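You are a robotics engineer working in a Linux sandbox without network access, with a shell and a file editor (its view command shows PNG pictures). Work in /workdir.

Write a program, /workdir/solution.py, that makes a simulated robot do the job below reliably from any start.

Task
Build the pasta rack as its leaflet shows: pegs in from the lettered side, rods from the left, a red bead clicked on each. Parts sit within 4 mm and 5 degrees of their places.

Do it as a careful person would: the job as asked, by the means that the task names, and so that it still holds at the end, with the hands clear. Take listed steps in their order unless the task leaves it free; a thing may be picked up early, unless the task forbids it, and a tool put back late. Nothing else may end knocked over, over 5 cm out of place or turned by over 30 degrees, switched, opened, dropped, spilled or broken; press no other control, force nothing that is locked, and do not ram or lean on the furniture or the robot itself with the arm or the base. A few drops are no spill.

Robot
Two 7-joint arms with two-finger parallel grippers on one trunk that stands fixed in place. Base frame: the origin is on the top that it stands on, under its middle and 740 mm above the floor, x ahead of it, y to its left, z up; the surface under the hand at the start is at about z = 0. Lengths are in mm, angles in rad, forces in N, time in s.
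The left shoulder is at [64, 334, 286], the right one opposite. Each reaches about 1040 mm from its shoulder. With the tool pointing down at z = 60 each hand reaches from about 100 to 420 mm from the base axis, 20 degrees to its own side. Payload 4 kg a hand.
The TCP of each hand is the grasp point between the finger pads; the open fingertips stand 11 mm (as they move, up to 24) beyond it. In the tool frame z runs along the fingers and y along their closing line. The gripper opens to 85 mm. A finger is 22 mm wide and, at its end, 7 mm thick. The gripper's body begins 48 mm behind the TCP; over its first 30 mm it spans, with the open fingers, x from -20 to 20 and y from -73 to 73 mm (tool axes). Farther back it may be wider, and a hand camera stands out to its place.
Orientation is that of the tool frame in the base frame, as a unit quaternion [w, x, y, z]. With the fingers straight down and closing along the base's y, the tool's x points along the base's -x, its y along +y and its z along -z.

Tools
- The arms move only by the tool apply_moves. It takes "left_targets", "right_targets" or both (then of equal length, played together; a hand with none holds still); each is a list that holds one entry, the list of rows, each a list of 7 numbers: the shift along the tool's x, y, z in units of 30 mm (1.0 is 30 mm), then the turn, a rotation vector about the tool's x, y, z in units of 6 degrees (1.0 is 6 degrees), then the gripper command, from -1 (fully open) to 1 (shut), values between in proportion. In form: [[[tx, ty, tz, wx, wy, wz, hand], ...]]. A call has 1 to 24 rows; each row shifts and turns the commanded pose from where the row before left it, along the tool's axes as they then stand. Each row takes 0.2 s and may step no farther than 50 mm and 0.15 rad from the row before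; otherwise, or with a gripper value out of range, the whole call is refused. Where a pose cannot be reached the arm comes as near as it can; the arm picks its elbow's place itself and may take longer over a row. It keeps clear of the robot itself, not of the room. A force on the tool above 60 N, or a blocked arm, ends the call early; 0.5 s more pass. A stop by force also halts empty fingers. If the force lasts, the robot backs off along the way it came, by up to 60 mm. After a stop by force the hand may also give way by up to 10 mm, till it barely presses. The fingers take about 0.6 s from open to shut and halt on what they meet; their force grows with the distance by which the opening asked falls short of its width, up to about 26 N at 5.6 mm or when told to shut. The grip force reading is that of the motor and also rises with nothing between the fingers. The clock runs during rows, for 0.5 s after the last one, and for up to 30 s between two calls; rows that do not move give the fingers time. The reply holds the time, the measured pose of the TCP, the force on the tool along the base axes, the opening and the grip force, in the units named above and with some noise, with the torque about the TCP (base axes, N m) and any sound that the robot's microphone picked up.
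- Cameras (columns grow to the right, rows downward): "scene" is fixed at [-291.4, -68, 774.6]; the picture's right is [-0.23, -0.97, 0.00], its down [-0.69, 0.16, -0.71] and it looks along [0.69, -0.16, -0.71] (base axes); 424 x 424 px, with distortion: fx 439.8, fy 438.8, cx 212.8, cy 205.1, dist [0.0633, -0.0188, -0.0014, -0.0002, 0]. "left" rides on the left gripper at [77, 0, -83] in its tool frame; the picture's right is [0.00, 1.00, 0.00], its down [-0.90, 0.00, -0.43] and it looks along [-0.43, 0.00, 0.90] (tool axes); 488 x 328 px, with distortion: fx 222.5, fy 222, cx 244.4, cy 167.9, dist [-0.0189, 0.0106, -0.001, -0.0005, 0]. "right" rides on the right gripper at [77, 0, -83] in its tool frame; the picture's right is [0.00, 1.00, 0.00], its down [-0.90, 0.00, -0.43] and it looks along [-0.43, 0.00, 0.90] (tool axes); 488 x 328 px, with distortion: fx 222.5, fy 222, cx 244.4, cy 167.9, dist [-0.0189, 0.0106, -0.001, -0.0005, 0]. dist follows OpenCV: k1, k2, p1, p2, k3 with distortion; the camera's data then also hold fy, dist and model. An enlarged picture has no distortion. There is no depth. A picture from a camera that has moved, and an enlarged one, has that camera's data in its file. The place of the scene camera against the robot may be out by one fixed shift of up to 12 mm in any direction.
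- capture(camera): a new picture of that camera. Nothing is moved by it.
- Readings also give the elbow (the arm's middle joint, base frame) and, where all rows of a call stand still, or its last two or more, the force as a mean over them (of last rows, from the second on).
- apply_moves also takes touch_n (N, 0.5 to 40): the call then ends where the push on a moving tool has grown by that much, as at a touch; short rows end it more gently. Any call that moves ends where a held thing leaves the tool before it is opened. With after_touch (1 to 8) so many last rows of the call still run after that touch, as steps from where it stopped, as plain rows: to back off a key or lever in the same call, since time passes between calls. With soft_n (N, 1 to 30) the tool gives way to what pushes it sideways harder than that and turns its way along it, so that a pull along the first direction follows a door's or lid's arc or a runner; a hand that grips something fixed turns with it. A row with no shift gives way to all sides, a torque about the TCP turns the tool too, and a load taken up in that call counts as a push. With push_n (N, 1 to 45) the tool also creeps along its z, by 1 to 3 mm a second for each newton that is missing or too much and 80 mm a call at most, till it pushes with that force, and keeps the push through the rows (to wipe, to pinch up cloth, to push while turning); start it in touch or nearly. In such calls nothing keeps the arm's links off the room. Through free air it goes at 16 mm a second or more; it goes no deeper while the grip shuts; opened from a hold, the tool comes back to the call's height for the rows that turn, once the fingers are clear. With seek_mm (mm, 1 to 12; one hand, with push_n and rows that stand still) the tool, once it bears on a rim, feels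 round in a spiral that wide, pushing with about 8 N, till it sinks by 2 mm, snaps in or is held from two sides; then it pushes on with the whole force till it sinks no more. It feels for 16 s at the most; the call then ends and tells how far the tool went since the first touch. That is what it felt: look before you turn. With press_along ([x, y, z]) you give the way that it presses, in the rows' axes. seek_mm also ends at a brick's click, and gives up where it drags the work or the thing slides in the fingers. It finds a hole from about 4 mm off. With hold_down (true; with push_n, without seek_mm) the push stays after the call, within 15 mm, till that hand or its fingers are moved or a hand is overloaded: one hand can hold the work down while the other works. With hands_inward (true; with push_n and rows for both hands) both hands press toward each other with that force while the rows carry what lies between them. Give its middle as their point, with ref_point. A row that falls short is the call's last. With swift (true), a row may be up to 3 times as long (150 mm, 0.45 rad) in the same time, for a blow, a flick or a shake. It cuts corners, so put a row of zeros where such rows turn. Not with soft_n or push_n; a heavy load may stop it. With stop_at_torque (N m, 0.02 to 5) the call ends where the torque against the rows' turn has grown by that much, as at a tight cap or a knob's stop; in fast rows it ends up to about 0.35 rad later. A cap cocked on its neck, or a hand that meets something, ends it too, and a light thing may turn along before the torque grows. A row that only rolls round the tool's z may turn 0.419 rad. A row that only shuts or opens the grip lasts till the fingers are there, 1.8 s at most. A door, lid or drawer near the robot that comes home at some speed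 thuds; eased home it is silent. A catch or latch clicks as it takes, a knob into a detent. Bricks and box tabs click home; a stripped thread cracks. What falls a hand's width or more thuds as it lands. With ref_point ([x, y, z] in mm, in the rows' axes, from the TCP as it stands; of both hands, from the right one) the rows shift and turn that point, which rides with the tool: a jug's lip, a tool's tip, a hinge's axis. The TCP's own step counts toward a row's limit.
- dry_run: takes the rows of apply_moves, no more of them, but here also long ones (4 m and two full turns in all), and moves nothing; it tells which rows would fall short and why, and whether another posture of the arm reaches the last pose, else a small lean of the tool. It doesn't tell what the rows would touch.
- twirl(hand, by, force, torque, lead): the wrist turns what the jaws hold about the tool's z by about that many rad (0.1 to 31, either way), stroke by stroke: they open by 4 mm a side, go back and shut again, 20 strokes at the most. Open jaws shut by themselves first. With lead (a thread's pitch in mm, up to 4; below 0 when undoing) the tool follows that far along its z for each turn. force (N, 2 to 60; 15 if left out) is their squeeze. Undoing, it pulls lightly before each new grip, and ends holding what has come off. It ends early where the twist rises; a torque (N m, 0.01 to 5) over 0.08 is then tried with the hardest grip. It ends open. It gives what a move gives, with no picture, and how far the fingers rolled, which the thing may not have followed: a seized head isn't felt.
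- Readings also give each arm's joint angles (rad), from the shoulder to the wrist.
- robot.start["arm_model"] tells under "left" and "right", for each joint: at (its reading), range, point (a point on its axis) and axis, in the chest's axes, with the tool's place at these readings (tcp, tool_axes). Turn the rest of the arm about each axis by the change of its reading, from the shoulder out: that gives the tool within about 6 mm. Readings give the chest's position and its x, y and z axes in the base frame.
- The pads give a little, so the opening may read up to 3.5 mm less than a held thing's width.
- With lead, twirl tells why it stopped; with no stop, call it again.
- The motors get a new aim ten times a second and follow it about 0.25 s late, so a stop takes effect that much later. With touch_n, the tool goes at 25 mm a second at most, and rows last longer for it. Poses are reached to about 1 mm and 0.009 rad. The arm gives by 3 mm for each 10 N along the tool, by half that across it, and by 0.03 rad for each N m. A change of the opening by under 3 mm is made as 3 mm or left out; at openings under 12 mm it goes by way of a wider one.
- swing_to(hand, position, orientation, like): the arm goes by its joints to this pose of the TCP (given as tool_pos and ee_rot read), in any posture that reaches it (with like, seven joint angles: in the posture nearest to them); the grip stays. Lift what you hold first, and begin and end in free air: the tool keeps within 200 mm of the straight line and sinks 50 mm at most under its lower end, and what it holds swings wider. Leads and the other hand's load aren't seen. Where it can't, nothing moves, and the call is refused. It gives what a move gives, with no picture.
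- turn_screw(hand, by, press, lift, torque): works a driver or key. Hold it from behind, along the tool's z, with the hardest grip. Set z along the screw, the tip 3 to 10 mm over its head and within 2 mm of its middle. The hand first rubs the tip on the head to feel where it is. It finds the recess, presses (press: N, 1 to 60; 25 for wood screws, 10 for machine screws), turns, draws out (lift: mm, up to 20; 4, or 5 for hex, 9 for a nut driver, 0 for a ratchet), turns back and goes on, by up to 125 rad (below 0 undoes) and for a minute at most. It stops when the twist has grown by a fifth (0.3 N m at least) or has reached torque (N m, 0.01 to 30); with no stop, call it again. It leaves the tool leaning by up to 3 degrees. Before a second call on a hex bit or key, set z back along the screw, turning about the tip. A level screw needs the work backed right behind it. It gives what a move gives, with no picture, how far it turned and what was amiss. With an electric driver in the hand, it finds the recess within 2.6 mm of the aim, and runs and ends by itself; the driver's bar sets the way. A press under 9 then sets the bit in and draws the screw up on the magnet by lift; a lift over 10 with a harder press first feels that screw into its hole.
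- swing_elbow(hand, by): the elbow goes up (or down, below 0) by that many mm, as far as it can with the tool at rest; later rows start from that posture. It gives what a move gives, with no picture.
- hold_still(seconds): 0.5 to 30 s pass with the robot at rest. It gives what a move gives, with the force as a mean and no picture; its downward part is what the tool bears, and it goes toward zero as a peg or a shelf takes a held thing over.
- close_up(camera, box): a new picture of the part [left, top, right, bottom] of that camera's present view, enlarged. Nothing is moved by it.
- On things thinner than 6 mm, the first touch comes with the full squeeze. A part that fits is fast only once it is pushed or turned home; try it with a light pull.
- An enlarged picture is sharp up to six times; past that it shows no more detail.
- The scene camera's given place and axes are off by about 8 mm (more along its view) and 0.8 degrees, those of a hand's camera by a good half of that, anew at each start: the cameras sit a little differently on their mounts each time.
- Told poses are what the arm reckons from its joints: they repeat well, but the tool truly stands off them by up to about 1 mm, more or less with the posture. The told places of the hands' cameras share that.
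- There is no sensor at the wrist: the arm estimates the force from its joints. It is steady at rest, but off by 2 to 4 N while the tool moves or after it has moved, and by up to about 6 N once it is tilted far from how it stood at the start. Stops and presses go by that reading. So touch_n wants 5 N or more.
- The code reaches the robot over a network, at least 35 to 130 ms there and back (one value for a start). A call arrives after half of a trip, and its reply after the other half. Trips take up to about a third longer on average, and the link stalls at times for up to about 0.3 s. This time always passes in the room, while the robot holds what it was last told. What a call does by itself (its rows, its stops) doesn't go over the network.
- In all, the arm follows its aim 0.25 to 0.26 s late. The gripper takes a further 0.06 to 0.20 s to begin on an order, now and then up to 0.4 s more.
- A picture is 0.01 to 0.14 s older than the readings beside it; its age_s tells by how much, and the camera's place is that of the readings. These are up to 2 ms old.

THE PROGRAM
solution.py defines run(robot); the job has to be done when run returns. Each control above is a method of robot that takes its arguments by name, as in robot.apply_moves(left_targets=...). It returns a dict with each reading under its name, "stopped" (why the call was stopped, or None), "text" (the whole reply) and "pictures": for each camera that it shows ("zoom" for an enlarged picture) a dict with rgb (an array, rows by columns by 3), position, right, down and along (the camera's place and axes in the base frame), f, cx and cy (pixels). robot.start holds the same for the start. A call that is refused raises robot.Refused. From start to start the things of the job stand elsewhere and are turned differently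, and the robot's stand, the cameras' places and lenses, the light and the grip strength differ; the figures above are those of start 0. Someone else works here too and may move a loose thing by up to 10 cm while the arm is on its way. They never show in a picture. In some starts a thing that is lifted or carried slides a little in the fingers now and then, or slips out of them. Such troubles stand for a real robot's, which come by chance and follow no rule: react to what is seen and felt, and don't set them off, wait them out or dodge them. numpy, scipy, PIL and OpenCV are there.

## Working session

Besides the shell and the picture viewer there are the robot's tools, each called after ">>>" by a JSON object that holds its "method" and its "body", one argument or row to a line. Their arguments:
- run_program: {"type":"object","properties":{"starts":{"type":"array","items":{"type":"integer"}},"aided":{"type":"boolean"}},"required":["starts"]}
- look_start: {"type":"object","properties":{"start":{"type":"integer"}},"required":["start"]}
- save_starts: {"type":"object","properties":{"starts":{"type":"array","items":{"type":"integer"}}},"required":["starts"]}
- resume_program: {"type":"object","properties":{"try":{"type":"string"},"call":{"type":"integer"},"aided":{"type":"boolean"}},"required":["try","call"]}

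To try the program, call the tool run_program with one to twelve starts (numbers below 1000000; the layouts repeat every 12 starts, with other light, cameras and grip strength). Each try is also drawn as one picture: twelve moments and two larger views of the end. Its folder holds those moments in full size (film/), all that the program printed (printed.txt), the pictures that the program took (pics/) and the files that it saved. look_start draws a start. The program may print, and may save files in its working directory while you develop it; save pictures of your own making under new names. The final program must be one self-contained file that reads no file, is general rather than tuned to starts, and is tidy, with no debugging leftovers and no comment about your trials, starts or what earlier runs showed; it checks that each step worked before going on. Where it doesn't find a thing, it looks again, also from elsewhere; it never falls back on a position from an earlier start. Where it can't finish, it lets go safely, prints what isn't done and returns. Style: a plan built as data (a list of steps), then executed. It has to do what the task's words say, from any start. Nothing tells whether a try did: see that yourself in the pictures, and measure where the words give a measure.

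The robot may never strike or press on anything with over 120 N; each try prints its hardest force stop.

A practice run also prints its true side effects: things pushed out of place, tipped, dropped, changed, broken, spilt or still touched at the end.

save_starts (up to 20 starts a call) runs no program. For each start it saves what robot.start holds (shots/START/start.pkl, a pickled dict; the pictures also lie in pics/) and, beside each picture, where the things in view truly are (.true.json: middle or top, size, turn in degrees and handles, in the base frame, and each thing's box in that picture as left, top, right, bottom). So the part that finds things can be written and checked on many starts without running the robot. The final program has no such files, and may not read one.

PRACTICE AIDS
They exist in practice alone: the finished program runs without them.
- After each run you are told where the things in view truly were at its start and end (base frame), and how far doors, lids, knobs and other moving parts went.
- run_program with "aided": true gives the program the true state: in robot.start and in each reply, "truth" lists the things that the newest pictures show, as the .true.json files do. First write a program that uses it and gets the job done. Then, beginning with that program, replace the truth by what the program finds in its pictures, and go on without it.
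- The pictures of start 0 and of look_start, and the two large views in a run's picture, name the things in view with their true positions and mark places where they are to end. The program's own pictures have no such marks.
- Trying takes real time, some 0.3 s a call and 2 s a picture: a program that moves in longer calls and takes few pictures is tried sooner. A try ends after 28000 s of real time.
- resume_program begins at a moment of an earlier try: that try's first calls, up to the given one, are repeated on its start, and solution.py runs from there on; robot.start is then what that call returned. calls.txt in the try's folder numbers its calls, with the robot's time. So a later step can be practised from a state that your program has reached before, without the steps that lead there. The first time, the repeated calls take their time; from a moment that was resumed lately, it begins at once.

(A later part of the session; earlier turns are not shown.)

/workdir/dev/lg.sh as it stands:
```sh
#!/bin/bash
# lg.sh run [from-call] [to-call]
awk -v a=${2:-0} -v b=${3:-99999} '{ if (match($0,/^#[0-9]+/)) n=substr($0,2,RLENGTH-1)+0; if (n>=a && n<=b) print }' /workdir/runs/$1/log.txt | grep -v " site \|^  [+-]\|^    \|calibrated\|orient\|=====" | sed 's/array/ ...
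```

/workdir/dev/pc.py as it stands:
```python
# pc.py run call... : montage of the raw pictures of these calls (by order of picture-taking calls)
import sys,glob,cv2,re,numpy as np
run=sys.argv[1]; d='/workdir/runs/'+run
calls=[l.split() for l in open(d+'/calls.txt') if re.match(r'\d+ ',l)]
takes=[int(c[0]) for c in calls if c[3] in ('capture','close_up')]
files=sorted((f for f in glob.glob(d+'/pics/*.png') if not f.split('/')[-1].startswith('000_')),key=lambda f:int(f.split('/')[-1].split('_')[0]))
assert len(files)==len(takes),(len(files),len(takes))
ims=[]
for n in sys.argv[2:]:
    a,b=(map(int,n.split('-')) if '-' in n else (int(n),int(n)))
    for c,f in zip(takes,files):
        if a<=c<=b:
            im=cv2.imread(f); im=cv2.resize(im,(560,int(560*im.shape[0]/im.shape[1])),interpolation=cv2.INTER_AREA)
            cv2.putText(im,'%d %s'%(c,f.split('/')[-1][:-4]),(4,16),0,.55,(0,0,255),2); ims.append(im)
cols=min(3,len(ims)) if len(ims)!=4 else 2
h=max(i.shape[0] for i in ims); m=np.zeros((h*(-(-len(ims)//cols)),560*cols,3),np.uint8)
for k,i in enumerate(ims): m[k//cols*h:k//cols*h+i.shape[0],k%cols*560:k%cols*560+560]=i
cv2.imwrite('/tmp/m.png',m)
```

>>> {"method": "run_program", "body": {
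  "starts": [96,97,98,99,100,101,102,103,104,105,106,107]
}}

```text
start 96: the program ran to its end; ended at 2082 s after 1334 calls; force stops 0; side effects: none; picture: runs/050_start96/film.png
truly, at the start (base frame, mm): rack foot middle [344.0, -319.0, 27.0], turned -145.0 degrees; rack post middle [796.0, -339.0, 9.0], turned 130.0 degrees; cross bar middle [607.0, -434.0, 22.0], turned 23.0 degrees; locking peg middle [681.0, -564.0, 8.0], turned -40.0 degrees; rack post middle [765.0, -438.0, 9.0], turned 148.0 degrees; cross bar middle [889.0, -306.0, 22.0], turned -126.0 degrees; locking peg middle [767.0, -606.0, 8.0], turned -24.0 degrees; drying rod middle [123.0, -183.0, 19.0], turned 53.0 degrees; drying rod middle [151.0, -146.0, 19.0], turned 53.0 degrees; drying rod middle [179.0, -110.0, 19.0], turned 53.0 degrees; drying rod middle [207.0, -73.0, 19.0], turned 53.0 degrees; drying rod middle [234.0, -37.0, 19.0], turned 53.0 degrees; end bead middle [445.0, -444.0, 11.0], turned 88.0 degrees; end bead middle [500.0, -481.0, 11.0], turned -86.0 degrees; end bead middle [540.0, -509.0, 11.0], turned -122.0 degrees; end bead middle [390.0, -616.0, 11.0], turned 0.0 degrees
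truly, at the end (base frame, mm): rack foot middle [355.0, -295.0, 27.0], turned 67.0 degrees; rack post middle [400.0, -190.0, 135.0], turned -113.0 degrees; cross bar middle [309.0, -401.0, 254.0], turned -113.0 degrees; locking peg middle [321.0, -406.0, 39.0], turned 68.0 degrees; rack post middle [309.0, -401.0, 135.0], turned -113.0 degrees; cross bar middle [400.0, -190.0, 254.0], turned -113.0 degrees; locking peg middle [419.0, -198.0, 39.0], turned 65.0 degrees; drying rod middle [353.0, -298.0, 262.0], turned -23.0 degrees; drying rod middle [434.0, -333.0, 262.0], turned 157.0 degrees; drying rod middle [273.0, -263.0, 262.0], turned 157.0 degrees; drying rod middle [313.0, -281.0, 262.0], turned 157.0 degrees; drying rod middle [394.0, -315.0, 262.0], turned 157.0 degrees; end bead middle [491.0, -202.0, 262.0], turned 157.0 degrees; end bead middle [451.0, -184.0, 262.0], turned -23.0 degrees; end bead middle [370.0, -149.0, 262.0], turned 157.0 degrees; end bead middle [330.0, -132.0, 262.0], turned 157.0 degrees
The rack is built.
t=2082 calls 1327 cpu 411

start 97: the program ran to its end; ended at 1584 s after 999 calls; force stops 0; side effects: none; picture: runs/050_start97/film.png
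truly, at the start (base frame, mm): rack foot middle [321.0, 212.0, 27.0], turned 2.0 degrees; rack post middle [595.0, -193.0, 9.0], turned 117.0 degrees; cross bar middle [394.0, -129.0, 22.0], turned -3.0 degrees; locking peg middle [237.0, -266.0, 8.0], turned -107.0 degrees; rack post middle [465.0, -157.0, 9.0], turned 84.0 degrees; cross bar middle [191.0, -44.0, 22.0], turned 97.0 degrees; locking peg middle [380.0, -276.0, 8.0], turned -114.0 degrees; drying rod middle [199.0, 485.0, 19.0], turned -9.0 degrees; drying rod middle [244.0, 478.0, 19.0], turned -9.0 degrees; drying rod middle [290.0, 471.0, 19.0], turned -9.0 degrees; drying rod middle [335.0, 464.0, 19.0], turned -9.0 degrees; drying rod middle [381.0, 456.0, 19.0], turned -9.0 degrees; end bead middle [154.0, 76.0, 11.0], turned -164.0 degrees; end bead middle [135.0, -102.0, 11.0], turned 157.0 degrees; end bead middle [267.0, -115.0, 11.0], turned -62.0 degrees; end bead middle [141.0, -166.0, 11.0], turned -160.0 degrees
truly, at the end (base frame, mm): rack foot middle [363.0, 117.0, 27.0], turned -81.0 degrees; rack post middle [381.0, 4.0, 135.0], turned 99.0 degrees; cross bar middle [381.0, 4.0, 254.0], turned -81.0 degrees; locking peg middle [369.0, 2.0, 39.0], turned -82.0 degrees; rack post middle [345.0, 230.0, 135.0], turned 99.0 degrees; cross bar middle [345.0, 229.0, 254.0], turned -81.0 degrees; locking peg middle [332.0, 228.0, 39.0], turned -79.0 degrees; drying rod middle [407.0, 126.0, 262.0], turned -171.0 degrees; drying rod middle [363.0, 119.0, 262.0], turned -171.0 degrees; drying rod middle [449.0, 132.0, 262.0], turned 9.0 degrees; drying rod middle [277.0, 105.0, 262.0], turned -171.0 degrees; drying rod middle [319.0, 112.0, 262.0], turned -171.0 degrees; end bead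 middle [299.0, -36.0, 262.0], turned -171.0 degrees; end bead middle [385.0, -23.0, 262.0], turned -171.0 degrees; end bead middle [341.0, -29.0, 262.0], turned 9.0 degrees; end bead middle [428.0, -16.0, 262.0], turned -171.0 degrees
left post: a part slipped out of the fingers
left post: the post is not where it was
The rack is built.
t=1584 calls 998 cpu 330

start 98: the program ran to its end; ended at 3479 s after 2356 calls; force stops 0; side effects: pr peg0 on the floor; picture: runs/050_start98/film.png
truly, at the start (base frame, mm): rack foot middle [175.0, 62.0, 27.0], turned 102.0 degrees; rack post middle [523.0, -203.0, 9.0], turned 106.0 degrees; cross bar middle [388.0, -260.0, 22.0], turned -3.0 degrees; locking peg middle [186.0, -421.0, 8.0], turned -123.0 degrees; rack post middle [445.0, -300.0, 9.0], turned 90.0 degrees; cross bar middle [310.0, -248.0, 22.0], turned -170.0 degrees; locking peg middle [284.0, -442.0, 8.0], turned -89.0 degrees; drying rod middle [186.0, 454.0, 19.0], turned -21.0 degrees; drying rod middle [229.0, 437.0, 19.0], turned -21.0 degrees; drying rod middle [272.0, 420.0, 19.0], turned -21.0 degrees; drying rod middle [315.0, 404.0, 19.0], turned -21.0 degrees; drying rod middle [358.0, 387.0, 19.0], turned -21.0 degrees; end bead middle [228.0, -138.0, 11.0], turned -109.0 degrees; end bead middle [132.0, -155.0, 11.0], turned -39.0 degrees; end bead middle [30.0, -232.0, 11.0], turned -62.0 degrees; end bead middle [219.0, -350.0, 11.0], turned 59.0 degrees
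truly, at the end (base frame, mm): rack foot middle [340.0, 87.0, 27.0], turned -134.0 degrees; rack post middle [419.0, 170.0, 135.0], turned 46.0 degrees; cross bar middle [261.0, 4.0, 254.0], turned 46.0 degrees; locking peg middle [-210.0, 146.0, -732.0], turned 171.0 degrees; rack post middle [261.0, 3.0, 135.0], turned 46.0 degrees; cross bar middle [419.0, 170.0, 254.0], turned -134.0 degrees; locking peg middle [408.0, 181.0, 39.0], turned -135.0 degrees; drying rod middle [405.0, 29.0, 262.0], turned -43.0 degrees; drying rod middle [341.0, 98.0, 271.0], turned -46.0 degrees; drying rod middle [374.0, 59.0, 262.0], turned 136.0 degrees; drying rod middle [310.0, 120.0, 262.0], turned 136.0 degrees; drying rod middle [279.0, 150.0, 262.0], turned 136.0 degrees; end bead middle [180.0, 47.0, 262.0], turned 136.0 degrees; end bead middle [275.0, -44.0, 262.0], turned 136.0 degrees; end bead middle [211.0, 17.0, 262.0], turned 137.0 degrees; end bead middle [307.0, -75.0, 262.0], turned -43.0 degrees
last look: not in its seat: bead 3, right peg
right peg: no peg is to be found
right peg: no peg is to be found
right peg: no peg is to be found
right peg: no peg is to be found
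right peg: no peg is to be found
right peg: no peg is to be found
right peg: no peg is to be found
right peg: no peg is to be found
right peg: no peg is to be found
right peg: no peg is to be found
right peg: no peg is to be found
right peg: no peg is to be found
Not done: right peg, bead 3, last look
t=3478 calls 2354 cpu 533

start 99: the program ran to its end; ended at 4529 s after 2587 calls; force stops 3, the hardest at 95 N; side effects: none; picture: runs/050_start99/film.png
truly, at the start (base frame, mm): rack foot middle [286.0, 206.0, 27.0], turned 19.0 degrees; rack post middle [543.0, -147.0, 9.0], turned 108.0 degrees; cross bar middle [385.0, -182.0, 22.0], turned 4.0 degrees; locking peg middle [308.0, -264.0, 8.0], turned -77.0 degrees; rack post middle [450.0, -240.0, 9.0], turned 88.0 degrees; cross bar middle [323.0, -126.0, 22.0], turned 0.0 degrees; locking peg middle [270.0, -336.0, 8.0], turned -123.0 degrees; drying rod middle [229.0, 479.0, 19.0], turned 2.0 degrees; drying rod middle [275.0, 481.0, 19.0], turned 2.0 degrees; drying rod middle [321.0, 483.0, 19.0], turned 2.0 degrees; drying rod middle [367.0, 485.0, 19.0], turned 2.0 degrees; drying rod middle [413.0, 487.0, 19.0], turned 2.0 degrees; end bead middle [222.0, -37.0, 11.0], turned -134.0 degrees; end bead middle [197.0, -118.0, 11.0], turned -104.0 degrees; end bead middle [276.0, -104.0, 11.0], turned -155.0 degrees; end bead middle [107.0, -162.0, 11.0], turned 143.0 degrees
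truly, at the end (base frame, mm): rack foot middle [294.0, 129.0, 27.0], turned -77.0 degrees; rack post middle [268.0, 240.0, 135.0], turned 103.0 degrees; cross bar middle [320.0, 17.0, 254.0], turned 104.0 degrees; locking peg middle [297.0, 12.0, 38.0], turned -77.0 degrees; rack post middle [320.0, 17.0, 135.0], turned 103.0 degrees; cross bar middle [268.0, 240.0, 254.0], turned 103.0 degrees; locking peg middle [249.0, 236.0, 39.0], turned -75.0 degrees; drying rod middle [250.0, 122.0, 262.0], turned -167.0 degrees; drying rod middle [210.0, 278.0, 139.0], turned -59.0 degrees; drying rod middle [336.0, 140.0, 262.0], turned -167.0 degrees; drying rod middle [205.0, 123.0, 262.0], turned 13.0 degrees; drying rod middle [294.0, 131.0, 262.0], turned -167.0 degrees; end bead middle [167.0, -35.0, 11.0], turned -156.0 degrees; end bead middle [107.0, -162.0, 11.0], turned 143.0 degrees; end bead middle [201.0, -259.0, 11.0], turned 118.0 degrees
right peg: the foot is not where it was
right cross bar: the right arm was stopped on its way: stopped (right hand): the held thing left the tool; the commanded pose is now the measured one
right cross bar: a part slipped out of the fingers
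right cross bar: the right arm was stopped on its way: stopped (right hand): the held thing left the tool; the commanded pose is now the measured one
rod 2: rod 2 does not go into the left cross bar
rod 2: not in its seat: rod 1, left cross bar
rod 1: not in its seat: rod 1
rod 5: no rod is to be found
rod 5: no rod is to be found
rod 5: no rod is to be found
rod 5: no rod is to be found
rod 5: no rod is to be found
rod 5: no rod is to be found
rod 5: no rod is to be found
rod 5: no rod is to be found
rod 5: no rod is to be found
rod 5: no rod is to be found
rod 5: no rod is to be found
rod 5: no rod is to be found
Not done: rod 5, bead 1, bead 2, bead 3, bead 4, bead 5, last look
t=4529 calls 2587 cpu 1194

start 100: the program ran to its end; ended at 1500 s after 1022 calls; force stops 0; side effects: none; picture: runs/050_start100/film.png
truly, at the start (base frame, mm): rack foot middle [282.0, 183.0, 27.0], turned 16.0 degrees; rack post middle [528.0, -208.0, 9.0], turned 101.0 degrees; cross bar middle [390.0, -105.0, 22.0], turned 1.0 degrees; locking peg middle [306.0, -298.0, 8.0], turned -86.0 degrees; rack post middle [443.0, -210.0, 9.0], turned 89.0 degrees; cross bar middle [310.0, -152.0, 22.0], turned -5.0 degrees; locking peg middle [260.0, -360.0, 8.0], turned -83.0 degrees; drying rod middle [169.0, 493.0, 19.0], turned 9.0 degrees; drying rod middle [214.0, 500.0, 19.0], turned 9.0 degrees; drying rod middle [260.0, 507.0, 19.0], turned 9.0 degrees; drying rod middle [305.0, 514.0, 19.0], turned 9.0 degrees; drying rod middle [351.0, 521.0, 19.0], turned 9.0 degrees; end bead middle [172.0, 1.0, 11.0], turned 11.0 degrees; end bead middle [237.0, -43.0, 11.0], turned -21.0 degrees; end bead middle [125.0, -43.0, 11.0], turned -134.0 degrees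; end bead middle [171.0, -147.0, 11.0], turned -18.0 degrees
truly, at the end (base frame, mm): rack foot middle [351.0, 176.0, 27.0], turned -96.0 degrees; rack post middle [339.0, 61.0, 135.0], turned 84.0 degrees; cross bar middle [363.0, 291.0, 254.0], turned -96.0 degrees; locking peg middle [350.0, 291.0, 39.0], turned -93.0 degrees; rack post middle [363.0, 290.0, 135.0], turned 84.0 degrees; cross bar middle [339.0, 62.0, 254.0], turned -96.0 degrees; locking peg middle [327.0, 63.0, 39.0], turned -97.0 degrees; drying rod middle [351.0, 179.0, 262.0], turned -6.0 degrees; drying rod middle [394.0, 175.0, 262.0], turned -6.0 degrees; drying rod middle [438.0, 170.0, 262.0], turned -6.0 degrees; drying rod middle [307.0, 184.0, 262.0], turned -6.0 degrees; drying rod middle [263.0, 188.0, 262.0], turned -6.0 degrees; end bead middle [379.0, 33.0, 262.0], turned 174.0 degrees; end bead middle [248.0, 46.0, 262.0], turned 173.0 degrees; end bead middle [336.0, 37.0, 262.0], turned 174.0 degrees; end bead middle [292.0, 42.0, 262.0], turned -6.0 degrees
left peg: the foot is not where it was
The rack is built.
t=1500 calls 1022 cpu 320

start 101: the program ran to its end; ended at 2994 s after 1809 calls; force stops 0; side effects: none; picture: runs/050_start101/film.png
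truly, at the start (base frame, mm): rack foot middle [284.0, 451.0, 27.0], turned 3.0 degrees; rack post middle [604.0, 25.0, 9.0], turned 52.0 degrees; cross bar middle [331.0, 246.0, 22.0], turned 20.0 degrees; locking peg middle [260.0, -4.0, 8.0], turned -124.0 degrees; rack post middle [398.0, 4.0, 9.0], turned 79.0 degrees; cross bar middle [453.0, -228.0, 22.0], turned 86.0 degrees; locking peg middle [245.0, -162.0, 8.0], turned -111.0 degrees; drying rod middle [199.0, 764.0, 19.0], turned -22.0 degrees; drying rod middle [242.0, 747.0, 19.0], turned -22.0 degrees; drying rod middle [285.0, 730.0, 19.0], turned -22.0 degrees; drying rod middle [328.0, 713.0, 19.0], turned -22.0 degrees; drying rod middle [371.0, 697.0, 19.0], turned -22.0 degrees; end bead middle [249.0, 234.0, 11.0], turned 134.0 degrees; end bead middle [244.0, 116.0, 11.0], turned -106.0 degrees; end bead middle [198.0, 87.0, 11.0], turned -75.0 degrees; end bead middle [148.0, -5.0, 11.0], turned -121.0 degrees
truly, at the end (base frame, mm): rack foot middle [360.0, 329.0, 27.0], turned -80.0 degrees; rack post middle [340.0, 441.0, 135.0], turned 100.0 degrees; cross bar middle [380.0, 216.0, 254.0], turned 100.0 degrees; locking peg middle [327.0, 440.0, 39.0], turned -80.0 degrees; rack post middle [380.0, 216.0, 135.0], turned 100.0 degrees; cross bar middle [340.0, 439.0, 254.0], turned -80.0 degrees; locking peg middle [368.0, 214.0, 39.0], turned -81.0 degrees; drying rod middle [273.0, 314.0, 262.0], turned 10.0 degrees; drying rod middle [316.0, 321.0, 262.0], turned 10.0 degrees; drying rod middle [446.0, 345.0, 262.0], turned 10.0 degrees; drying rod middle [403.0, 336.0, 262.0], turned 10.0 degrees; drying rod middle [360.0, 329.0, 262.0], turned 11.0 degrees; end bead middle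 [299.0, 173.0, 262.0], turned -170.0 degrees; end bead middle [342.0, 180.0, 262.0], turned 10.0 degrees; end bead middle [386.0, 189.0, 262.0], turned -169.0 degrees; end bead middle [111.0, -28.0, 11.0], turned 20.0 degrees
right cross bar: the left arm was stopped on its way: stopped (left hand): the held thing left the tool; the commanded pose is now the measured one
bead 1: a part slipped out of the fingers
bead 5: no bead can be brought to its seat
bead 5: no bead can be brought to its seat
bead 5: no bead can be brought to its seat
bead 5: no bead can be brought to its seat
bead 5: no bead can be brought to its seat
bead 5: no bead can be brought to its seat
bead 5: no bead can be brought to its seat
bead 5: no bead can be brought to its seat
bead 5: no bead can be brought to its seat
bead 5: no bead can be brought to its seat
bead 5: no bead can be brought to its seat
bead 5: no bead can be brought to its seat
Not done: bead 5, last look
t=2994 calls 1801 cpu 575

start 102: the program ran to its end; ended at 1895 s after 1260 calls; force stops 0; side effects: none; picture: runs/050_start102/film.png
truly, at the start (base frame, mm): rack foot middle [206.0, 55.0, 27.0], turned 108.0 degrees; rack post middle [492.0, -290.0, 9.0], turned 91.0 degrees; cross bar middle [583.0, -330.0, 22.0], turned 164.0 degrees; locking peg middle [359.0, -301.0, 8.0], turned -77.0 degrees; rack post middle [445.0, -300.0, 9.0], turned 90.0 degrees; cross bar middle [375.0, -143.0, 22.0], turned -12.0 degrees; locking peg middle [366.0, -399.0, 8.0], turned -113.0 degrees; drying rod middle [152.0, 410.0, 19.0], turned 5.0 degrees; drying rod middle [197.0, 414.0, 19.0], turned 5.0 degrees; drying rod middle [243.0, 418.0, 19.0], turned 5.0 degrees; drying rod middle [289.0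, 422.0, 19.0], turned 5.0 degrees; drying rod middle [335.0, 426.0, 19.0], turned 5.0 degrees; end bead middle [255.0, -172.0, 11.0], turned -137.0 degrees; end bead middle [187.0, -147.0, 11.0], turned -73.0 degrees; end bead middle [124.0, -201.0, 11.0], turned 60.0 degrees; end bead middle [228.0, -318.0, 11.0], turned -8.0 degrees
truly, at the end (base frame, mm): rack foot middle [365.0, -2.0, 27.0], turned -92.0 degrees; rack post middle [361.0, -117.0, 135.0], turned 88.0 degrees; cross bar middle [361.0, -117.0, 254.0], turned 88.0 degrees; locking peg middle [349.0, -116.0, 39.0], turned -94.0 degrees; rack post middle [370.0, 113.0, 135.0], turned 88.0 degrees; cross bar middle [370.0, 114.0, 254.0], turned 88.0 degrees; locking peg middle [357.0, 114.0, 39.0], turned -92.0 degrees; drying rod middle [366.0, 1.0, 262.0], turned 178.0 degrees; drying rod middle [409.0, 0.0, 262.0], turned -2.0 degrees; drying rod middle [454.0, -1.0, 262.0], turned -2.0 degrees; drying rod middle [322.0, 3.0, 262.0], turned 178.0 degrees; drying rod middle [278.0, 4.0, 262.0], turned 178.0 degrees; end bead middle [360.0, -142.0, 262.0], turned -2.0 degrees; end bead middle [404.0, -143.0, 262.0], turned 178.0 degrees; end bead middle [449.0, -144.0, 262.0], turned 178.0 degrees; end bead middle [317.0, -140.0, 262.0], turned -2.0 degrees
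foot: something unknown lies in the hand's way
left post: something unknown lies in the hand's way
left peg: the bar has shifted in the fingers
left peg: something unknown lies in the hand's way
left peg: the peg is not where it was
left peg: the peg is not where it was
left peg: the peg is not where it was
left peg: the peg is not where it was
left peg: something unknown lies in the hand's way
left peg: the peg is not where it was
The rack is built.
t=1895 calls 1260 cpu 389

start 103: the program ran to its end; ended at 2032 s after 1238 calls; force stops 2, the hardest at 77 N; side effects: none; picture: runs/050_start103/film.png
truly, at the start (base frame, mm): rack foot middle [258.0, 317.0, 27.0], turned -92.0 degrees; rack post middle [555.0, 18.0, 9.0], turned 79.0 degrees; cross bar middle [251.0, 22.0, 22.0], turned 3.0 degrees; locking peg middle [257.0, -132.0, 8.0], turned -110.0 degrees; rack post middle [359.0, -11.0, 9.0], turned 103.0 degrees; cross bar middle [223.0, -289.0, 22.0], turned 60.0 degrees; locking peg middle [190.0, -196.0, 8.0], turned -92.0 degrees; drying rod middle [172.0, 680.0, 19.0], turned -1.0 degrees; drying rod middle [217.0, 679.0, 19.0], turned -1.0 degrees; drying rod middle [263.0, 678.0, 19.0], turned -1.0 degrees; drying rod middle [309.0, 677.0, 19.0], turned -1.0 degrees; drying rod middle [355.0, 676.0, 19.0], turned -1.0 degrees; end bead middle [121.0, 186.0, 11.0], turned -178.0 degrees; end bead middle [173.0, 103.0, 11.0], turned 11.0 degrees; end bead middle [51.0, 85.0, 11.0], turned -31.0 degrees; end bead middle [146.0, 48.0, 11.0], turned -134.0 degrees
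truly, at the end (base frame, mm): rack foot middle [313.0, 266.0, 27.0], turned -96.0 degrees; rack post middle [325.0, 380.0, 135.0], turned 84.0 degrees; cross bar middle [325.0, 380.0, 254.0], turned 83.0 degrees; locking peg middle [303.0, 382.0, 38.0], turned -102.0 degrees; rack post middle [300.0, 151.0, 135.0], turned 84.0 degrees; cross bar middle [300.0, 151.0, 254.0], turned -97.0 degrees; locking peg middle [260.0, 155.0, 38.0], turned -93.0 degrees; drying rod middle [226.0, 280.0, 262.0], turned -6.0 degrees; drying rod middle [313.0, 269.0, 262.0], turned -6.0 degrees; drying rod middle [400.0, 258.0, 262.0], turned -6.0 degrees; drying rod middle [357.0, 264.0, 262.0], turned -6.0 degrees; drying rod middle [269.0, 274.0, 262.0], turned -6.0 degrees; end bead middle [384.0, 116.0, 262.0], turned -6.0 degrees; end bead middle [297.0, 127.0, 262.0], turned 174.0 degrees; end bead middle [341.0, 121.0, 262.0], turned 174.0 degrees; end bead middle [253.0, 132.0, 262.0], turned -6.0 degrees
right cross bar: the bar is not where it was
rod 1: the right cross bar is not where it was
rod 1: the right cross bar is not where it was
The rack is built.
t=2032 calls 1237 cpu 449

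start 104: the program ran to its end; ended at 1702 s after 1113 calls; force stops 0; side effects: none; picture: runs/050_start104/film.png
truly, at the start (base frame, mm): rack foot middle [244.0, 258.0, 27.0], turned -95.0 degrees; rack post middle [548.0, -122.0, 9.0], turned 64.0 degrees; cross bar middle [422.0, 229.0, 22.0], turned 159.0 degrees; locking peg middle [348.0, -132.0, 8.0], turned -77.0 degrees; rack post middle [426.0, -57.0, 9.0], turned 90.0 degrees; cross bar middle [167.0, -139.0, 22.0], turned 27.0 degrees; locking peg middle [404.0, -233.0, 8.0], turned -61.0 degrees; drying rod middle [178.0, 594.0, 19.0], turned 16.0 degrees; drying rod middle [222.0, 607.0, 19.0], turned 16.0 degrees; drying rod middle [266.0, 619.0, 19.0], turned 16.0 degrees; drying rod middle [310.0, 632.0, 19.0], turned 16.0 degrees; drying rod middle [354.0, 645.0, 19.0], turned 16.0 degrees; end bead middle [257.0, 62.0, 11.0], turned -104.0 degrees; end bead middle [64.0, 108.0, 11.0], turned 113.0 degrees; end bead middle [173.0, 34.0, 11.0], turned -102.0 degrees; end bead middle [260.0, -91.0, 11.0], turned -71.0 degrees
truly, at the end (base frame, mm): rack foot middle [272.0, 266.0, 27.0], turned -90.0 degrees; rack post middle [271.0, 381.0, 135.0], turned 90.0 degrees; cross bar middle [271.0, 381.0, 254.0], turned 91.0 degrees; locking peg middle [258.0, 381.0, 39.0], turned -95.0 degrees; rack post middle [272.0, 150.0, 135.0], turned 90.0 degrees; cross bar middle [272.0, 150.0, 254.0], turned -89.0 degrees; locking peg middle [260.0, 151.0, 39.0], turned -90.0 degrees; drying rod middle [316.0, 269.0, 262.0], turned 0.0 degrees; drying rod middle [228.0, 268.0, 262.0], turned 0.0 degrees; drying rod middle [360.0, 270.0, 262.0], turned 0.0 degrees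; drying rod middle [184.0, 267.0, 262.0], turned 0.0 degrees; drying rod middle [272.0, 269.0, 262.0], turned 0.0 degrees; end bead middle [360.0, 127.0, 262.0], turned 0.0 degrees; end bead middle [317.0, 126.0, 262.0], turned 0.0 degrees; end bead middle [272.0, 126.0, 262.0], turned 0.0 degrees; end bead middle [228.0, 125.0, 262.0], turned -180.0 degrees
right post: a part slipped out of the fingers
right post: something unknown lies in the hand's way
right cross bar: the bar can't be made out in the fingers
The rack is built.
t=1702 calls 1111 cpu 290

start 105: the program ran to its end; ended at 7492 s after 4045 calls; force stops 3, the hardest at 73 N; side effects: pr bead2 is still touched; picture: runs/050_start105/film.png
truly, at the start (base frame, mm): rack foot middle [265.0, 173.0, 27.0], turned 14.0 degrees; rack post middle [573.0, -194.0, 9.0], turned 117.0 degrees; cross bar middle [334.0, -158.0, 22.0], turned -8.0 degrees; locking peg middle [314.0, -295.0, 8.0], turned -98.0 degrees; rack post middle [428.0, -71.0, 9.0], turned 79.0 degrees; cross bar middle [111.0, -107.0, 22.0], turned -5.0 degrees; locking peg middle [314.0, -367.0, 8.0], turned -60.0 degrees; drying rod middle [166.0, 546.0, 19.0], turned -18.0 degrees; drying rod middle [209.0, 532.0, 19.0], turned -18.0 degrees; drying rod middle [253.0, 518.0, 19.0], turned -18.0 degrees; drying rod middle [297.0, 504.0, 19.0], turned -18.0 degrees; drying rod middle [341.0, 490.0, 19.0], turned -18.0 degrees; end bead middle [218.0, 16.0, 11.0], turned 28.0 degrees; end bead middle [164.0, -100.0, 11.0], turned -64.0 degrees; end bead middle [301.0, -5.0, 11.0], turned 62.0 degrees; end bead middle [257.0, -152.0, 11.0], turned 57.0 degrees
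truly, at the end (base frame, mm): rack foot middle [243.0, 156.0, 27.0], turned -90.0 degrees; rack post middle [244.0, 271.0, 135.0], turned 90.0 degrees; cross bar middle [183.0, 229.0, 52.0], turned -131.0 degrees; locking peg middle [99.0, 288.0, 8.0], turned 161.0 degrees; rack post middle [243.0, 41.0, 135.0], turned 90.0 degrees; cross bar middle [69.0, 95.0, 58.0], turned 45.0 degrees; locking peg middle [236.0, -35.0, 8.0], turned 63.0 degrees; drying rod middle [121.0, 136.0, 43.0], turned 95.0 degrees; drying rod middle [194.0, 108.0, 73.0], turned 134.0 degrees; drying rod middle [82.0, 234.0, 18.0], turned 139.0 degrees; drying rod middle [101.0, 192.0, 33.0], turned 138.0 degrees; drying rod middle [164.0, 137.0, 59.0], turned 107.0 degrees; end bead middle [100.0, 1.0, 81.0], turned 147.0 degrees; end bead middle [8.0, 84.0, 36.0], turned 138.0 degrees; end bead middle [13.0, 44.0, 57.0], turned -52.0 degrees; end bead middle [70.0, 29.0, 66.0], turned 142.0 degrees
last look: the right cross bar does not show in its seat
last look: not in its seat: bead 1, rod 1
rod 1: not in its seat: bead 5, bead 2, rod 2
rod 1: the right cross bar is not where it was
rod 1: not in its seat: bead 3, rod 5, rod 3, rod 2
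rod 1: not in its seat: rod 1
rod 1: not in its seat: bead 4, rod 5
rod 1: not in its seat: rod 4, right cross bar
right cross bar: 'right cross bar'
right cross bar: 'right cross bar'
right cross bar: 'right cross bar'
right cross bar: 'right cross bar'
right cross bar: 'right cross bar'
right cross bar: 'right cross bar'
right cross bar: 'right cross bar'
right cross bar: 'right cross bar'
right cross bar: 'right cross bar'
right cross bar: 'right cross bar'
right cross bar: 'right cross bar'
right cross bar: 'right cross bar'
Not done: right cross bar, rod 1, rod 2, rod 3, rod 4, rod 5, bead 1, bead 2, bead 3, bead 4, bead 5, last look
t=7492 calls 4044 cpu 1839

start 106: the program ran to its end; ended at 1686 s after 1082 calls; force stops 0; side effects: none; picture: runs/050_start106/film.png
truly, at the start (base frame, mm): rack foot middle [283.0, 58.0, 27.0], turned -94.0 degrees; rack post middle [521.0, -237.0, 9.0], turned 92.0 degrees; cross bar middle [393.0, -183.0, 22.0], turned 2.0 degrees; locking peg middle [249.0, -380.0, 8.0], turned -95.0 degrees; rack post middle [460.0, -289.0, 9.0], turned 92.0 degrees; cross bar middle [334.0, -255.0, 22.0], turned -6.0 degrees; locking peg middle [324.0, -465.0, 8.0], turned -72.0 degrees; drying rod middle [257.0, 393.0, 19.0], turned 0.0 degrees; drying rod middle [303.0, 392.0, 19.0], turned 0.0 degrees; drying rod middle [349.0, 392.0, 19.0], turned 0.0 degrees; drying rod middle [395.0, 392.0, 19.0], turned 0.0 degrees; drying rod middle [441.0, 392.0, 19.0], turned 0.0 degrees; end bead middle [257.0, -128.0, 11.0], turned -57.0 degrees; end bead middle [88.0, -181.0, 11.0], turned -26.0 degrees; end bead middle [146.0, -208.0, 11.0], turned -114.0 degrees; end bead middle [133.0, -302.0, 11.0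], turned 43.0 degrees
truly, at the end (base frame, mm): rack foot middle [305.0, 57.0, 27.0], turned -93.0 degrees; rack post middle [299.0, -58.0, 135.0], turned -93.0 degrees; cross bar middle [299.0, -58.0, 254.0], turned -93.0 degrees; locking peg middle [287.0, -57.0, 39.0], turned -94.0 degrees; rack post middle [310.0, 172.0, 135.0], turned 87.0 degrees; cross bar middle [310.0, 172.0, 254.0], turned -93.0 degrees; locking peg middle [297.0, 172.0, 39.0], turned -92.0 degrees; drying rod middle [393.0, 55.0, 262.0], turned 177.0 degrees; drying rod middle [305.0, 60.0, 262.0], turned 177.0 degrees; drying rod middle [349.0, 58.0, 262.0], turned 177.0 degrees; drying rod middle [261.0, 62.0, 262.0], turned 177.0 degrees; drying rod middle [217.0, 64.0, 262.0], turned 177.0 degrees; end bead middle [211.0, -78.0, 262.0], turned -3.0 degrees; end bead middle [385.0, -88.0, 262.0], turned -3.0 degrees; end bead middle [253.0, -81.0, 262.0], turned -3.0 degrees; end bead middle [342.0, -85.0, 262.0], turned 177.0 degrees
bead 4: the fingers did not get hold of the bead
bead 4: the right arm was stopped on its way: stopped (right hand): the held thing left the tool; the commanded pose is now the measured one
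The rack is built.
t=1686 calls 1079 cpu 331

start 107: the program ran to its end; ended at 2358 s after 1485 calls; force stops 0; side effects: none; picture: runs/050_start107/film.png
truly, at the start (base frame, mm): rack foot middle [299.0, 212.0, 27.0], turned -29.0 degrees; rack post middle [291.0, -256.0, 9.0], turned 29.0 degrees; cross bar middle [184.0, -64.0, 22.0], turned -47.0 degrees; locking peg middle [35.0, -154.0, 8.0], turned -135.0 degrees; rack post middle [168.0, -165.0, 9.0], turned 48.0 degrees; cross bar middle [98.0, -20.0, 22.0], turned -39.0 degrees; locking peg middle [18.0, -205.0, 8.0], turned -156.0 degrees; drying rod middle [477.0, 547.0, 19.0], turned -60.0 degrees; drying rod middle [500.0, 507.0, 19.0], turned -60.0 degrees; drying rod middle [523.0, 467.0, 19.0], turned -60.0 degrees; drying rod middle [546.0, 427.0, 19.0], turned -60.0 degrees; drying rod middle [568.0, 387.0, 19.0], turned -60.0 degrees; end bead middle [133.0, 135.0, 11.0], turned -154.0 degrees; end bead middle [43.0, 118.0, 11.0], turned 158.0 degrees; end bead middle [30.0, 173.0, 11.0], turned -134.0 degrees; end bead middle [96.0, 72.0, 11.0], turned 175.0 degrees
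truly, at the end (base frame, mm): rack foot middle [331.0, 208.0, 27.0], turned -80.0 degrees; rack post middle [351.0, 95.0, 135.0], turned 100.0 degrees; cross bar middle [311.0, 322.0, 254.0], turned 100.0 degrees; locking peg middle [299.0, 320.0, 39.0], turned -81.0 degrees; rack post middle [311.0, 322.0, 135.0], turned -80.0 degrees; cross bar middle [351.0, 95.0, 254.0], turned -80.0 degrees; locking peg middle [338.0, 93.0, 39.0], turned -81.0 degrees; drying rod middle [330.0, 211.0, 262.0], turned 10.0 degrees; drying rod middle [243.0, 196.0, 262.0], turned 10.0 degrees; drying rod middle [417.0, 227.0, 262.0], turned 10.0 degrees; drying rod middle [287.0, 204.0, 262.0], turned 10.0 degrees; drying rod middle [374.0, 219.0, 262.0], turned 10.0 degrees; end bead middle [268.0, 55.0, 262.0], turned -170.0 degrees; end bead middle [312.0, 63.0, 262.0], turned 10.0 degrees; end bead middle [398.0, 78.0, 262.0], turned -170.0 degrees; end bead middle [355.0, 71.0, 262.0], turned -170.0 degrees
bead 2: the fingers did not get hold of the bead
bead 4: no clear route for the right arm
The rack is built.
t=2358 calls 1482 cpu 554
```

```bash
cd /workdir; for s in 96 97 98 100 102 103 104 105 106 107; do echo "== $s"; grep -e narrowing -e spread runs/050_start$s/log.txt | sed 's/np.float64//g' | cut -c1-150; done; for s in 99 103 105; do echo == $s; grep -n "passed its limit" runs/050_start$s/log.txt | cut -c1-230; done
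```

```text
== 96
#1279 narrowing ((1.4), (2.7))
#1286 spread -0.1 t=2013.6 pos [ 306.9 -360.4  282.3] F [ 0.   0.5 -2.4] open 0.0 24.0 | None | []
#1325 narrowing ((-0.3), (-0.4))
== 97
#996 narrowing ((0.9), (0.7))
== 98
#946 narrowing ((2.0), (3.5))
#954 spread 0.7 t=1392.7 pos [414.3 110.3 281.6] F [-2.4  3.5  0.4] open 0.0 24.7 | stopped in row 7 (left hand): the force on the tool changed by as 
== 100
#988 narrowing ((1.7), (2.2))
#995 spread 3.7 t=1463.2 pos [381.4 258.7 283.2] F [-0.1 -5.4 -1.4] open 0.0 22.1 | None | []
#1020 narrowing ((-0.5), (-0.9))
== 102
#1235 narrowing ((1.6), (3.5))
#1242 spread 1.2 t=1876.5 pos [391.6  81.8 281.4] F [ 0.9 -3.5  0.6] open 0.0 18.7 | None | []
#1257 narrowing ((-1.4), (-1.3))
== 103
#1203 narrowing ((2.0), (2.0))
#1211 spread 1.5 t=1996.9 pos [305.1 352.  280.6] F [-0.5  0.5  1.5] open 0.0 34.8 | None | ['stops so far: 2, the hardest at 77 N']
#1235 narrowing ((-0.7), (-0.8))
== 104
#1079 narrowing ((-0.6), (2.8))
#1086 spread 4.3 t=1665.7 pos [294.8 350.6 282.5] F [ 1.1 -4.7  1.6] open 0.0 21.5 | None | []
#1109 narrowing ((-0.8), (-1.0))
== 105
#942 narrowing ((1.1), (0.8))
#951 spread 1.8 t=1468.0 pos [294.7 258.6 280.8] F [ 2.2 -4.5  0.2] open 0.0 26.7 | None | []
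== 106
#1049 narrowing ((2.7), (1.3))
#1057 spread 1.4 t=1656.5 pos [287.2 141.8 282.9] F [ 0.8 -1.3 -0.4] open 0.0 24.9 | None | []
#1077 narrowing ((-0.7), (-1.0))
== 107
#1436 narrowing ((1.9), (4.1))
#1445 spread 3.6 t=2307.9 pos [335.5 295.2 281.7] F [ 0.  -6.4  2.2] open 0.0 21.1 | None | []
#1480 narrowing ((-0.7), (-1.1))
== 99
486:#874 peer the left arm was stopped on its way: stopped (left hand): the force on the tool passed its limit at 68 N (the readings are from after the stop); the commanded pose is now the measured one t=1396.9 pos [271.  126.4 24
498:#920 peer the right arm was stopped on its way: stopped (right hand): the force on the tool passed its limit at 60 N (the readings are from after the stop); the commanded pose is now the measured one t=1514.6 pos [131.4  -6.9 
500:#926 peer the left arm was stopped on its way: stopped (left hand): the force on the tool passed its limit at 95 N (the readings are from after the stop); the commanded pose is now the measured one t=1527.1 pos [158.5 -29.  25
== 103
246:#540 peer the left arm was stopped on its way: stopped (left hand): the force on the tool passed its limit at 70 N (the readings are from after the stop); the commanded pose is now the measured one t=1019.8 pos [349.4 316.9 25
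249:#548 peer the left arm was stopped on its way: stopped (left hand): the force on the tool passed its limit at 77 N (the readings are from after the stop); the commanded pose is now the measured one t=1043.5 pos [390.3 304.6 26
== 105
1075:#2251 peer the left arm was stopped on its way: stopped (left hand): the force on the tool passed its limit at 63 N (the readings are from after the stop); the commanded pose is now the measured one t=3624.9 pos [445.8 143.2 
1139:#2492 peer the left arm was stopped on its way: stopped (left hand): the force on the tool passed its limit at 73 N (the readings are from after the stop); the commanded pose is now the measured one t=4086.1 pos [324.1 393.9 
1141:#2494 peer the right arm was stopped on its way: stopped (right hand): the force on the tool passed its limit at 66 N (the readings are from after the stop); the commanded pose is now the measured one t=4090.0 pos [253.6 140.
```

```bash
cd /workdir; W=260 dev/lg.sh 050_start98 944 975 | head -24; echo; W=200 dev/lg.sh 050_start105 940 990 | head -24
```

```text
#946 measure bar sup 0.88 0.81 n 164 [ 0.47 2.23 -0.54 0.07 0.22 -0.68] 
#946 measure bar sup 0.92 0.67 n 272 [-2.32 1.47 -0.3 0.12 -0.55 -0.19] 
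#946 narrowing ((2.0), (3.5))
#951 measure bar sup 0.91 0.79 n 244 [ 0.48 1.93 -0.45 -0.02 0.65 -0.51] 
#954 spread 0.7 t=1392.7 pos [414.3 110.3 281.6] F [-2.4 3.5 0.4] open 0.0 24.7 | TOUCH7 | ['heard: pop, thud, thud']
#957 measure foot sup 0.22 0.18 n 127 [ 0.01 0.37 0. 0. 0. -0.17] 
#958 measure foot sup 0.13 0.08 n 415 [ 0.13 -0.34 0. 0. 0. 0.21] 
#961 measure foot sup 0.18 0.14 n 349 [-2.14 -0.42 0. 0. 0. -0.36] 
#965 measure foot sup 0.10 0.02 n 606 [ 2.47 -1. 0. 0. 0. -0.62] 
#970 measure foot sup 0.17 0.11 n 432 [-0.92 0.55 0. 0. 0. 0.08] 

#942 measure bar sup 0.91 0.80 n 167 [ 0.2 1.06 -0.34 -0.06 -0.19 -0.24] 
#942 measure bar sup 0.93 0.81 n 272 [-0.78 0.73 -0.74 0.03 -0.36 -0.35] 
#942 narrowing ((1.1), (0.8))
#948 measure bar sup 0.99 0.98 n 158 [ 1.92 0.44 -0.26 0.05 -0.01 -0.27] 
#951 spread 1.8 t=1468.0 pos [294.7 258.6 280.8] F [ 2.2 -4.5 0.2] open 0.0 26.7 
#954 measure foot sup 0.87 0.64 n 57 [-3.28 -0.27 -0. 0. 0. 1.68] 
#958 measure bead sup 0.21 0.08 n 71 [ 5.56 -0.36 1.4 0.02 -0.07 -0. ] 
#958 seated bead 5 (False, ([ 0.5 , 0.95, 2.49, -0.25, 0.23, 0. ]), ([-0.36, 0.1 , 2.24, -0.17, 0.08, -0. ]))
#962 measure bead sup 0.00 0.03 n 32 [ 0. 0. 0. 0. 0. -0.] 
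#962 seated bead 5 (False, ([0., 0., 2., 0., 0., 0.]), ([-0.86, -0.86, 1.75, 0.08, -0.15, -0. ]))
#969 measure bead sup 0.58 0.49 n 39 [-4.75 5.44 -0.89 -0.06 -0.03 0. ] 
#969 seated bead 5 (True, ([-4.75, 5.44, -0.89, -0.06, -0.03, 0. ]), ([-5.61, 4.59, -1.14, 0.02, -0.18, -0. ]))
#970 measure bead sup 0.08 0.02 n 73 [ 1.66 -2.98 0.39 -0.02 -0.01 -0. ] 
#970 seated bead 4 (False, ([ 0.68, 0.95, 2.25, -0.25, 0.24, 0. ]), ([-0.21, 0.1 , 1.74, -0.17, 0.09, -0. ]))
#973 measure bead sup 0.34 0.28 n 89 [ 7.75 -0.83 3.05 0.01 -0.06 -0. ] 
#973 seated bead 4 (False, ([0., 0., 2., 0., 0., 0.]), ([-0.89, -0.86, 1.49, 0.08, -0.15, -0. ]))
#977 measure bead sup 0.00 0.02 n 46 [ 0. 0. 0. -0. 0. -0.] 
#977 seated bead 4 (False, ([0., 0., 2., 0., 0., 0.]), ([-0.89, -0.86, 1.49, 0.08, -0.15, -0. ]))
#981 measure bead sup 0.00 0.03 n 30 [ 0. 0. 0. -0. 0. -0.] 
#981 seated bead 4 (False, ([0., 0., 2., 0., 0., 0.]), ([-0.89, -0.86, 1.49, 0.08, -0.15, -0. ]))
```

```bash
cd /workdir; W=230 dev/lg.sh 050_start103 505 549 | tail -22; echo; W=200 dev/lg.sh 050_start99 820 875 | tail -22
```

```text
#510 measure bar sup 0.99 0.97 n 288 [-0.02 0.3 -0.84 0.04 -0.16 -0.09] 
#510 inside [66.07 66.18 55.82]
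#511 pushed t=969.5 pos [240.7 476.5 277.4] F [-2.7 -1.1 -2.4] open 9.6 45.0 
#512 measure bar sup 0.98 0.95 n 263 [-0.27 0.34 -0.72 0.09 -0.1 0.1 ] 
#512 inside [108.18 108.39 13.61]
#513 pushed t=971.1 pos [241. 462.9 278.1] F [-2.6 -1.7 -2.3] open 9.6 44.7 
#514 measure bar sup 0.98 0.80 n 247 [-0.1 0.31 -0.65 0.04 -0.08 0.17] 
#514 inside [122. 121.92 0.08]
#520 measure rod sup 0.94 0.92 n 200 [ 0.29 0.64 0.29 0.21 0.98 -0. ] 
#520 seated rod 1 (True, ([-10.16, 1.22, 0.53, 0.21, 3.68, -0. ]), ([-11.42, 1.1 , 0.73, 0.26, 3.88, -0. ]))
#520 STEP rod 1 feed 981.0
#525 measure rod sup 1.00 1.00 n 61 [ 0. 0.61 0.15 -0.4 0. -0. ] 
#528 grip t=993.0 pos [240.4 377.9 280.9] F [-1.5 -1.9 -0.9] open 9.6 44.8 
#530 measure bar sup 0.34 0.07 n 286 [-5.24 16.74 -0.11 -0.22 -0.04 5.27] WIDE
#530 TROUBLE the right cross bar is not where it was
#534 measure foot sup 0.37 0.23 n 256 [17.51 -7. 0. 0. 0. -1.7 ] WIDE
#537 measure foot sup 0.17 0.16 n 396 [ 1.14 -1.7 0. 0. 0. -0.16] 
#540 slip at [349. 317. 258.]
#540 peer the left arm was stopped on its way: stopped (left hand): the force on the tool passed its limit at 70 N (the readings are from after the stop); the commanded pose is now the measured one t=1019.8 pos [349.4 316.9 258. ]
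#547 measure foot sup 0.34 0.19 n 330 [19.73 9.82 0. 0. 0. -1.69] WIDE
#548 slip at [390. 305. 262.]
#548 peer the left arm was stopped on its way: stopped (left hand): the force on the tool passed its limit at 77 N (the readings are from after the stop); the commanded pose is now the measured one t=1043.5 pos [390.3 304.6 261.6]

#828 measure bar sup 0.28 0.02 n 195 [47.9 1.72 -0.03 0.04 0.25 4.59] 
#828 seated left cross bar (False, ([ 56.44, -14.97, 0.9 , 0.16, -0.36, 5.9 ]), ([ 56.77, -15.29, 0.79, 0.3 , -0.31, 6.12]))
#829 measure bar sup 0.10 0.03 n 361 [46.85 -9.55 -0.41 0.13 -0.05 3.3 ] 
#829 seated left cross bar (False, ([ 56.44, -14.97, 0.9 , 0.16, -0.36, 5.9 ]), ([ 56.77, -15.29, 0.79, 0.3 , -0.31, 6.12]))
#832 measure bar sup 0.30 0.09 n 195 [ 51.52 -10.02 0.09 0.01 -0.16 5.01] 
#832 seated left cross bar (False, ([ 56.44, -14.97, 0.9 , 0.16, -0.36, 5.9 ]), ([ 56.77, -15.29, 0.79, 0.3 , -0.31, 6.12]))
#836 measure bar sup 0.27 0.04 n 186 [45.76 -7.97 -0.38 -0.18 -0.05 4.9 ] 
#836 seated left cross bar (False, ([ 56.44, -14.97, 0.9 , 0.16, -0.36, 5.9 ]), ([ 56.77, -15.29, 0.79, 0.3 , -0.31, 6.12]))
#839 measure bar sup 0.11 0.05 n 361 [ 49.72 -14.99 0.47 -0.47 -0.01 7.65] 
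#839 seated left cross bar (False, ([ 56.44, -14.97, 0.9 , 0.16, -0.36, 5.9 ]), ([ 56.77, -15.29, 0.79, 0.3 , -0.31, 6.12]))
#852 measure bar sup 0.15 0.07 n 361 [49.64 -7.34 0.36 -0.21 0.07 6.76] 
#852 seated left cross bar (False, ([ 56.44, -14.97, 0.9 , 0.16, -0.36, 5.9 ]), ([ 56.77, -15.29, 0.79, 0.3 , -0.31, 6.12]))
#855 measure bar sup 0.15 0.07 n 361 [ 46.34 -13.87 0.25 -0.12 0.05 3.27] 
#855 seated left cross bar (False, ([ 56.44, -14.97, 0.9 , 0.16, -0.36, 5.9 ]), ([ 56.77, -15.29, 0.79, 0.3 , -0.31, 6.12]))
#860 measure bar sup 0.34 0.12 n 361 [47.18 -7.62 1.06 -0.05 -0.05 0.09] 
#860 seated left cross bar (False, ([ 56.44, -14.97, 0.9 , 0.16, -0.36, 5.9 ]), ([ 56.77, -15.29, 0.79, 0.3 , -0.31, 6.12]))
#869 measure bar sup 0.33 0.19 n 384 [52.41 -6.96 -0.59 0.05 0.02 3.5 ] 
#869 seated left cross bar (False, ([ 56.44, -14.97, 0.9 , 0.16, -0.36, 5.9 ]), ([ 56.77, -15.29, 0.79, 0.3 , -0.31, 6.12]))
#870 measure peg sup 0.99 0.97 n 74 [ 0.12 -0.92 -0.68 -0.58 0.11 -0. ] 
#870 seated right peg (True, ([ 0.12, -0.92, -0.68, -0.58, 0.11, 0. ]), ([ 0.12, -0.92, -0.68, -0.58, 0.11, 0. ]))
#874 slip at [271. 126. 242.]
#874 peer the left arm was stopped on its way: stopped (left hand): the force on the tool passed its limit at 68 N (the readings are from after the stop); the commanded pose is now the measured one t=
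```

```bash
cd /workdir; python dev/pc.py 050_start105 948 954 958 962 969 970; grep -n "TROUBLE\|spread\|heard" runs/050_start105/log.txt | sed -n '1,14p' | cut -c1-170
```

```text
460:#751 press 3.1 t=1196.0 pos [276.5   6.  262. ] F [ -0.3 -16.5  -0.6] open 21.6 34.5 | None | ['heard: snap']
461:#751    other t=1196.0 pos [225.4 332.5 267.4] F [-2.4 17.2 -0.9] open 0.0 24.6 | None | ['heard: snap']
492:#791 press 1.1 t=1250.5 pos [321.3  13.4 264.4] F [ -1.4 -15.3  -0.3] open 21.6 34.6 | None | ['heard: snap']
493:#791    other t=1250.5 pos [265.5 337.8 262.8] F [-1.  16.4  1.6] open 0.0 24.8 | None | ['heard: snap']
520:#830 press 2.2 t=1307.3 pos [363.6  19.  265.4] F [-0.9 -6.7 -0.5] open 21.6 34.7 | None | ['heard: snap']
521:#830    other t=1307.3 pos [308.8 343.5 263.2] F [0.  7.9 1.2] open 0.0 24.8 | None | ['heard: snap']
558:#874 press 0.8 t=1366.4 pos [410.3  28.9 265.4] F [  0.5 -19.3   0.2] open 21.6 35.0 | None | ['heard: snap']
559:#874    other t=1366.4 pos [353.4 351.3 261.9] F [-1.3 19.8 -0.4] open 0.0 25.2 | None | ['heard: snap']
590:#915 press 1.7 t=1416.7 pos [449.1  34.3 269.7] F [  1.5 -13.   -0.9] open 21.6 34.8 | None | ['heard: snap']
591:#915    other t=1416.7 pos [396.8 359.3 263.2] F [-0.3 10.5  0.9] open 0.0 24.9 | None | ['heard: snap']
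618:#951 spread 1.8 t=1468.0 pos [294.7 258.6 280.8] F [ 2.2 -4.5  0.2] open 0.0 26.7 | None | []
668:#1055 TROUBLE the right cross bar does not show in its seat
736:#1154 TROUBLE not in its seat: bead 1, rod 1
812:#1370 TROUBLE not in its seat: bead 5, bead 2, rod 2
```

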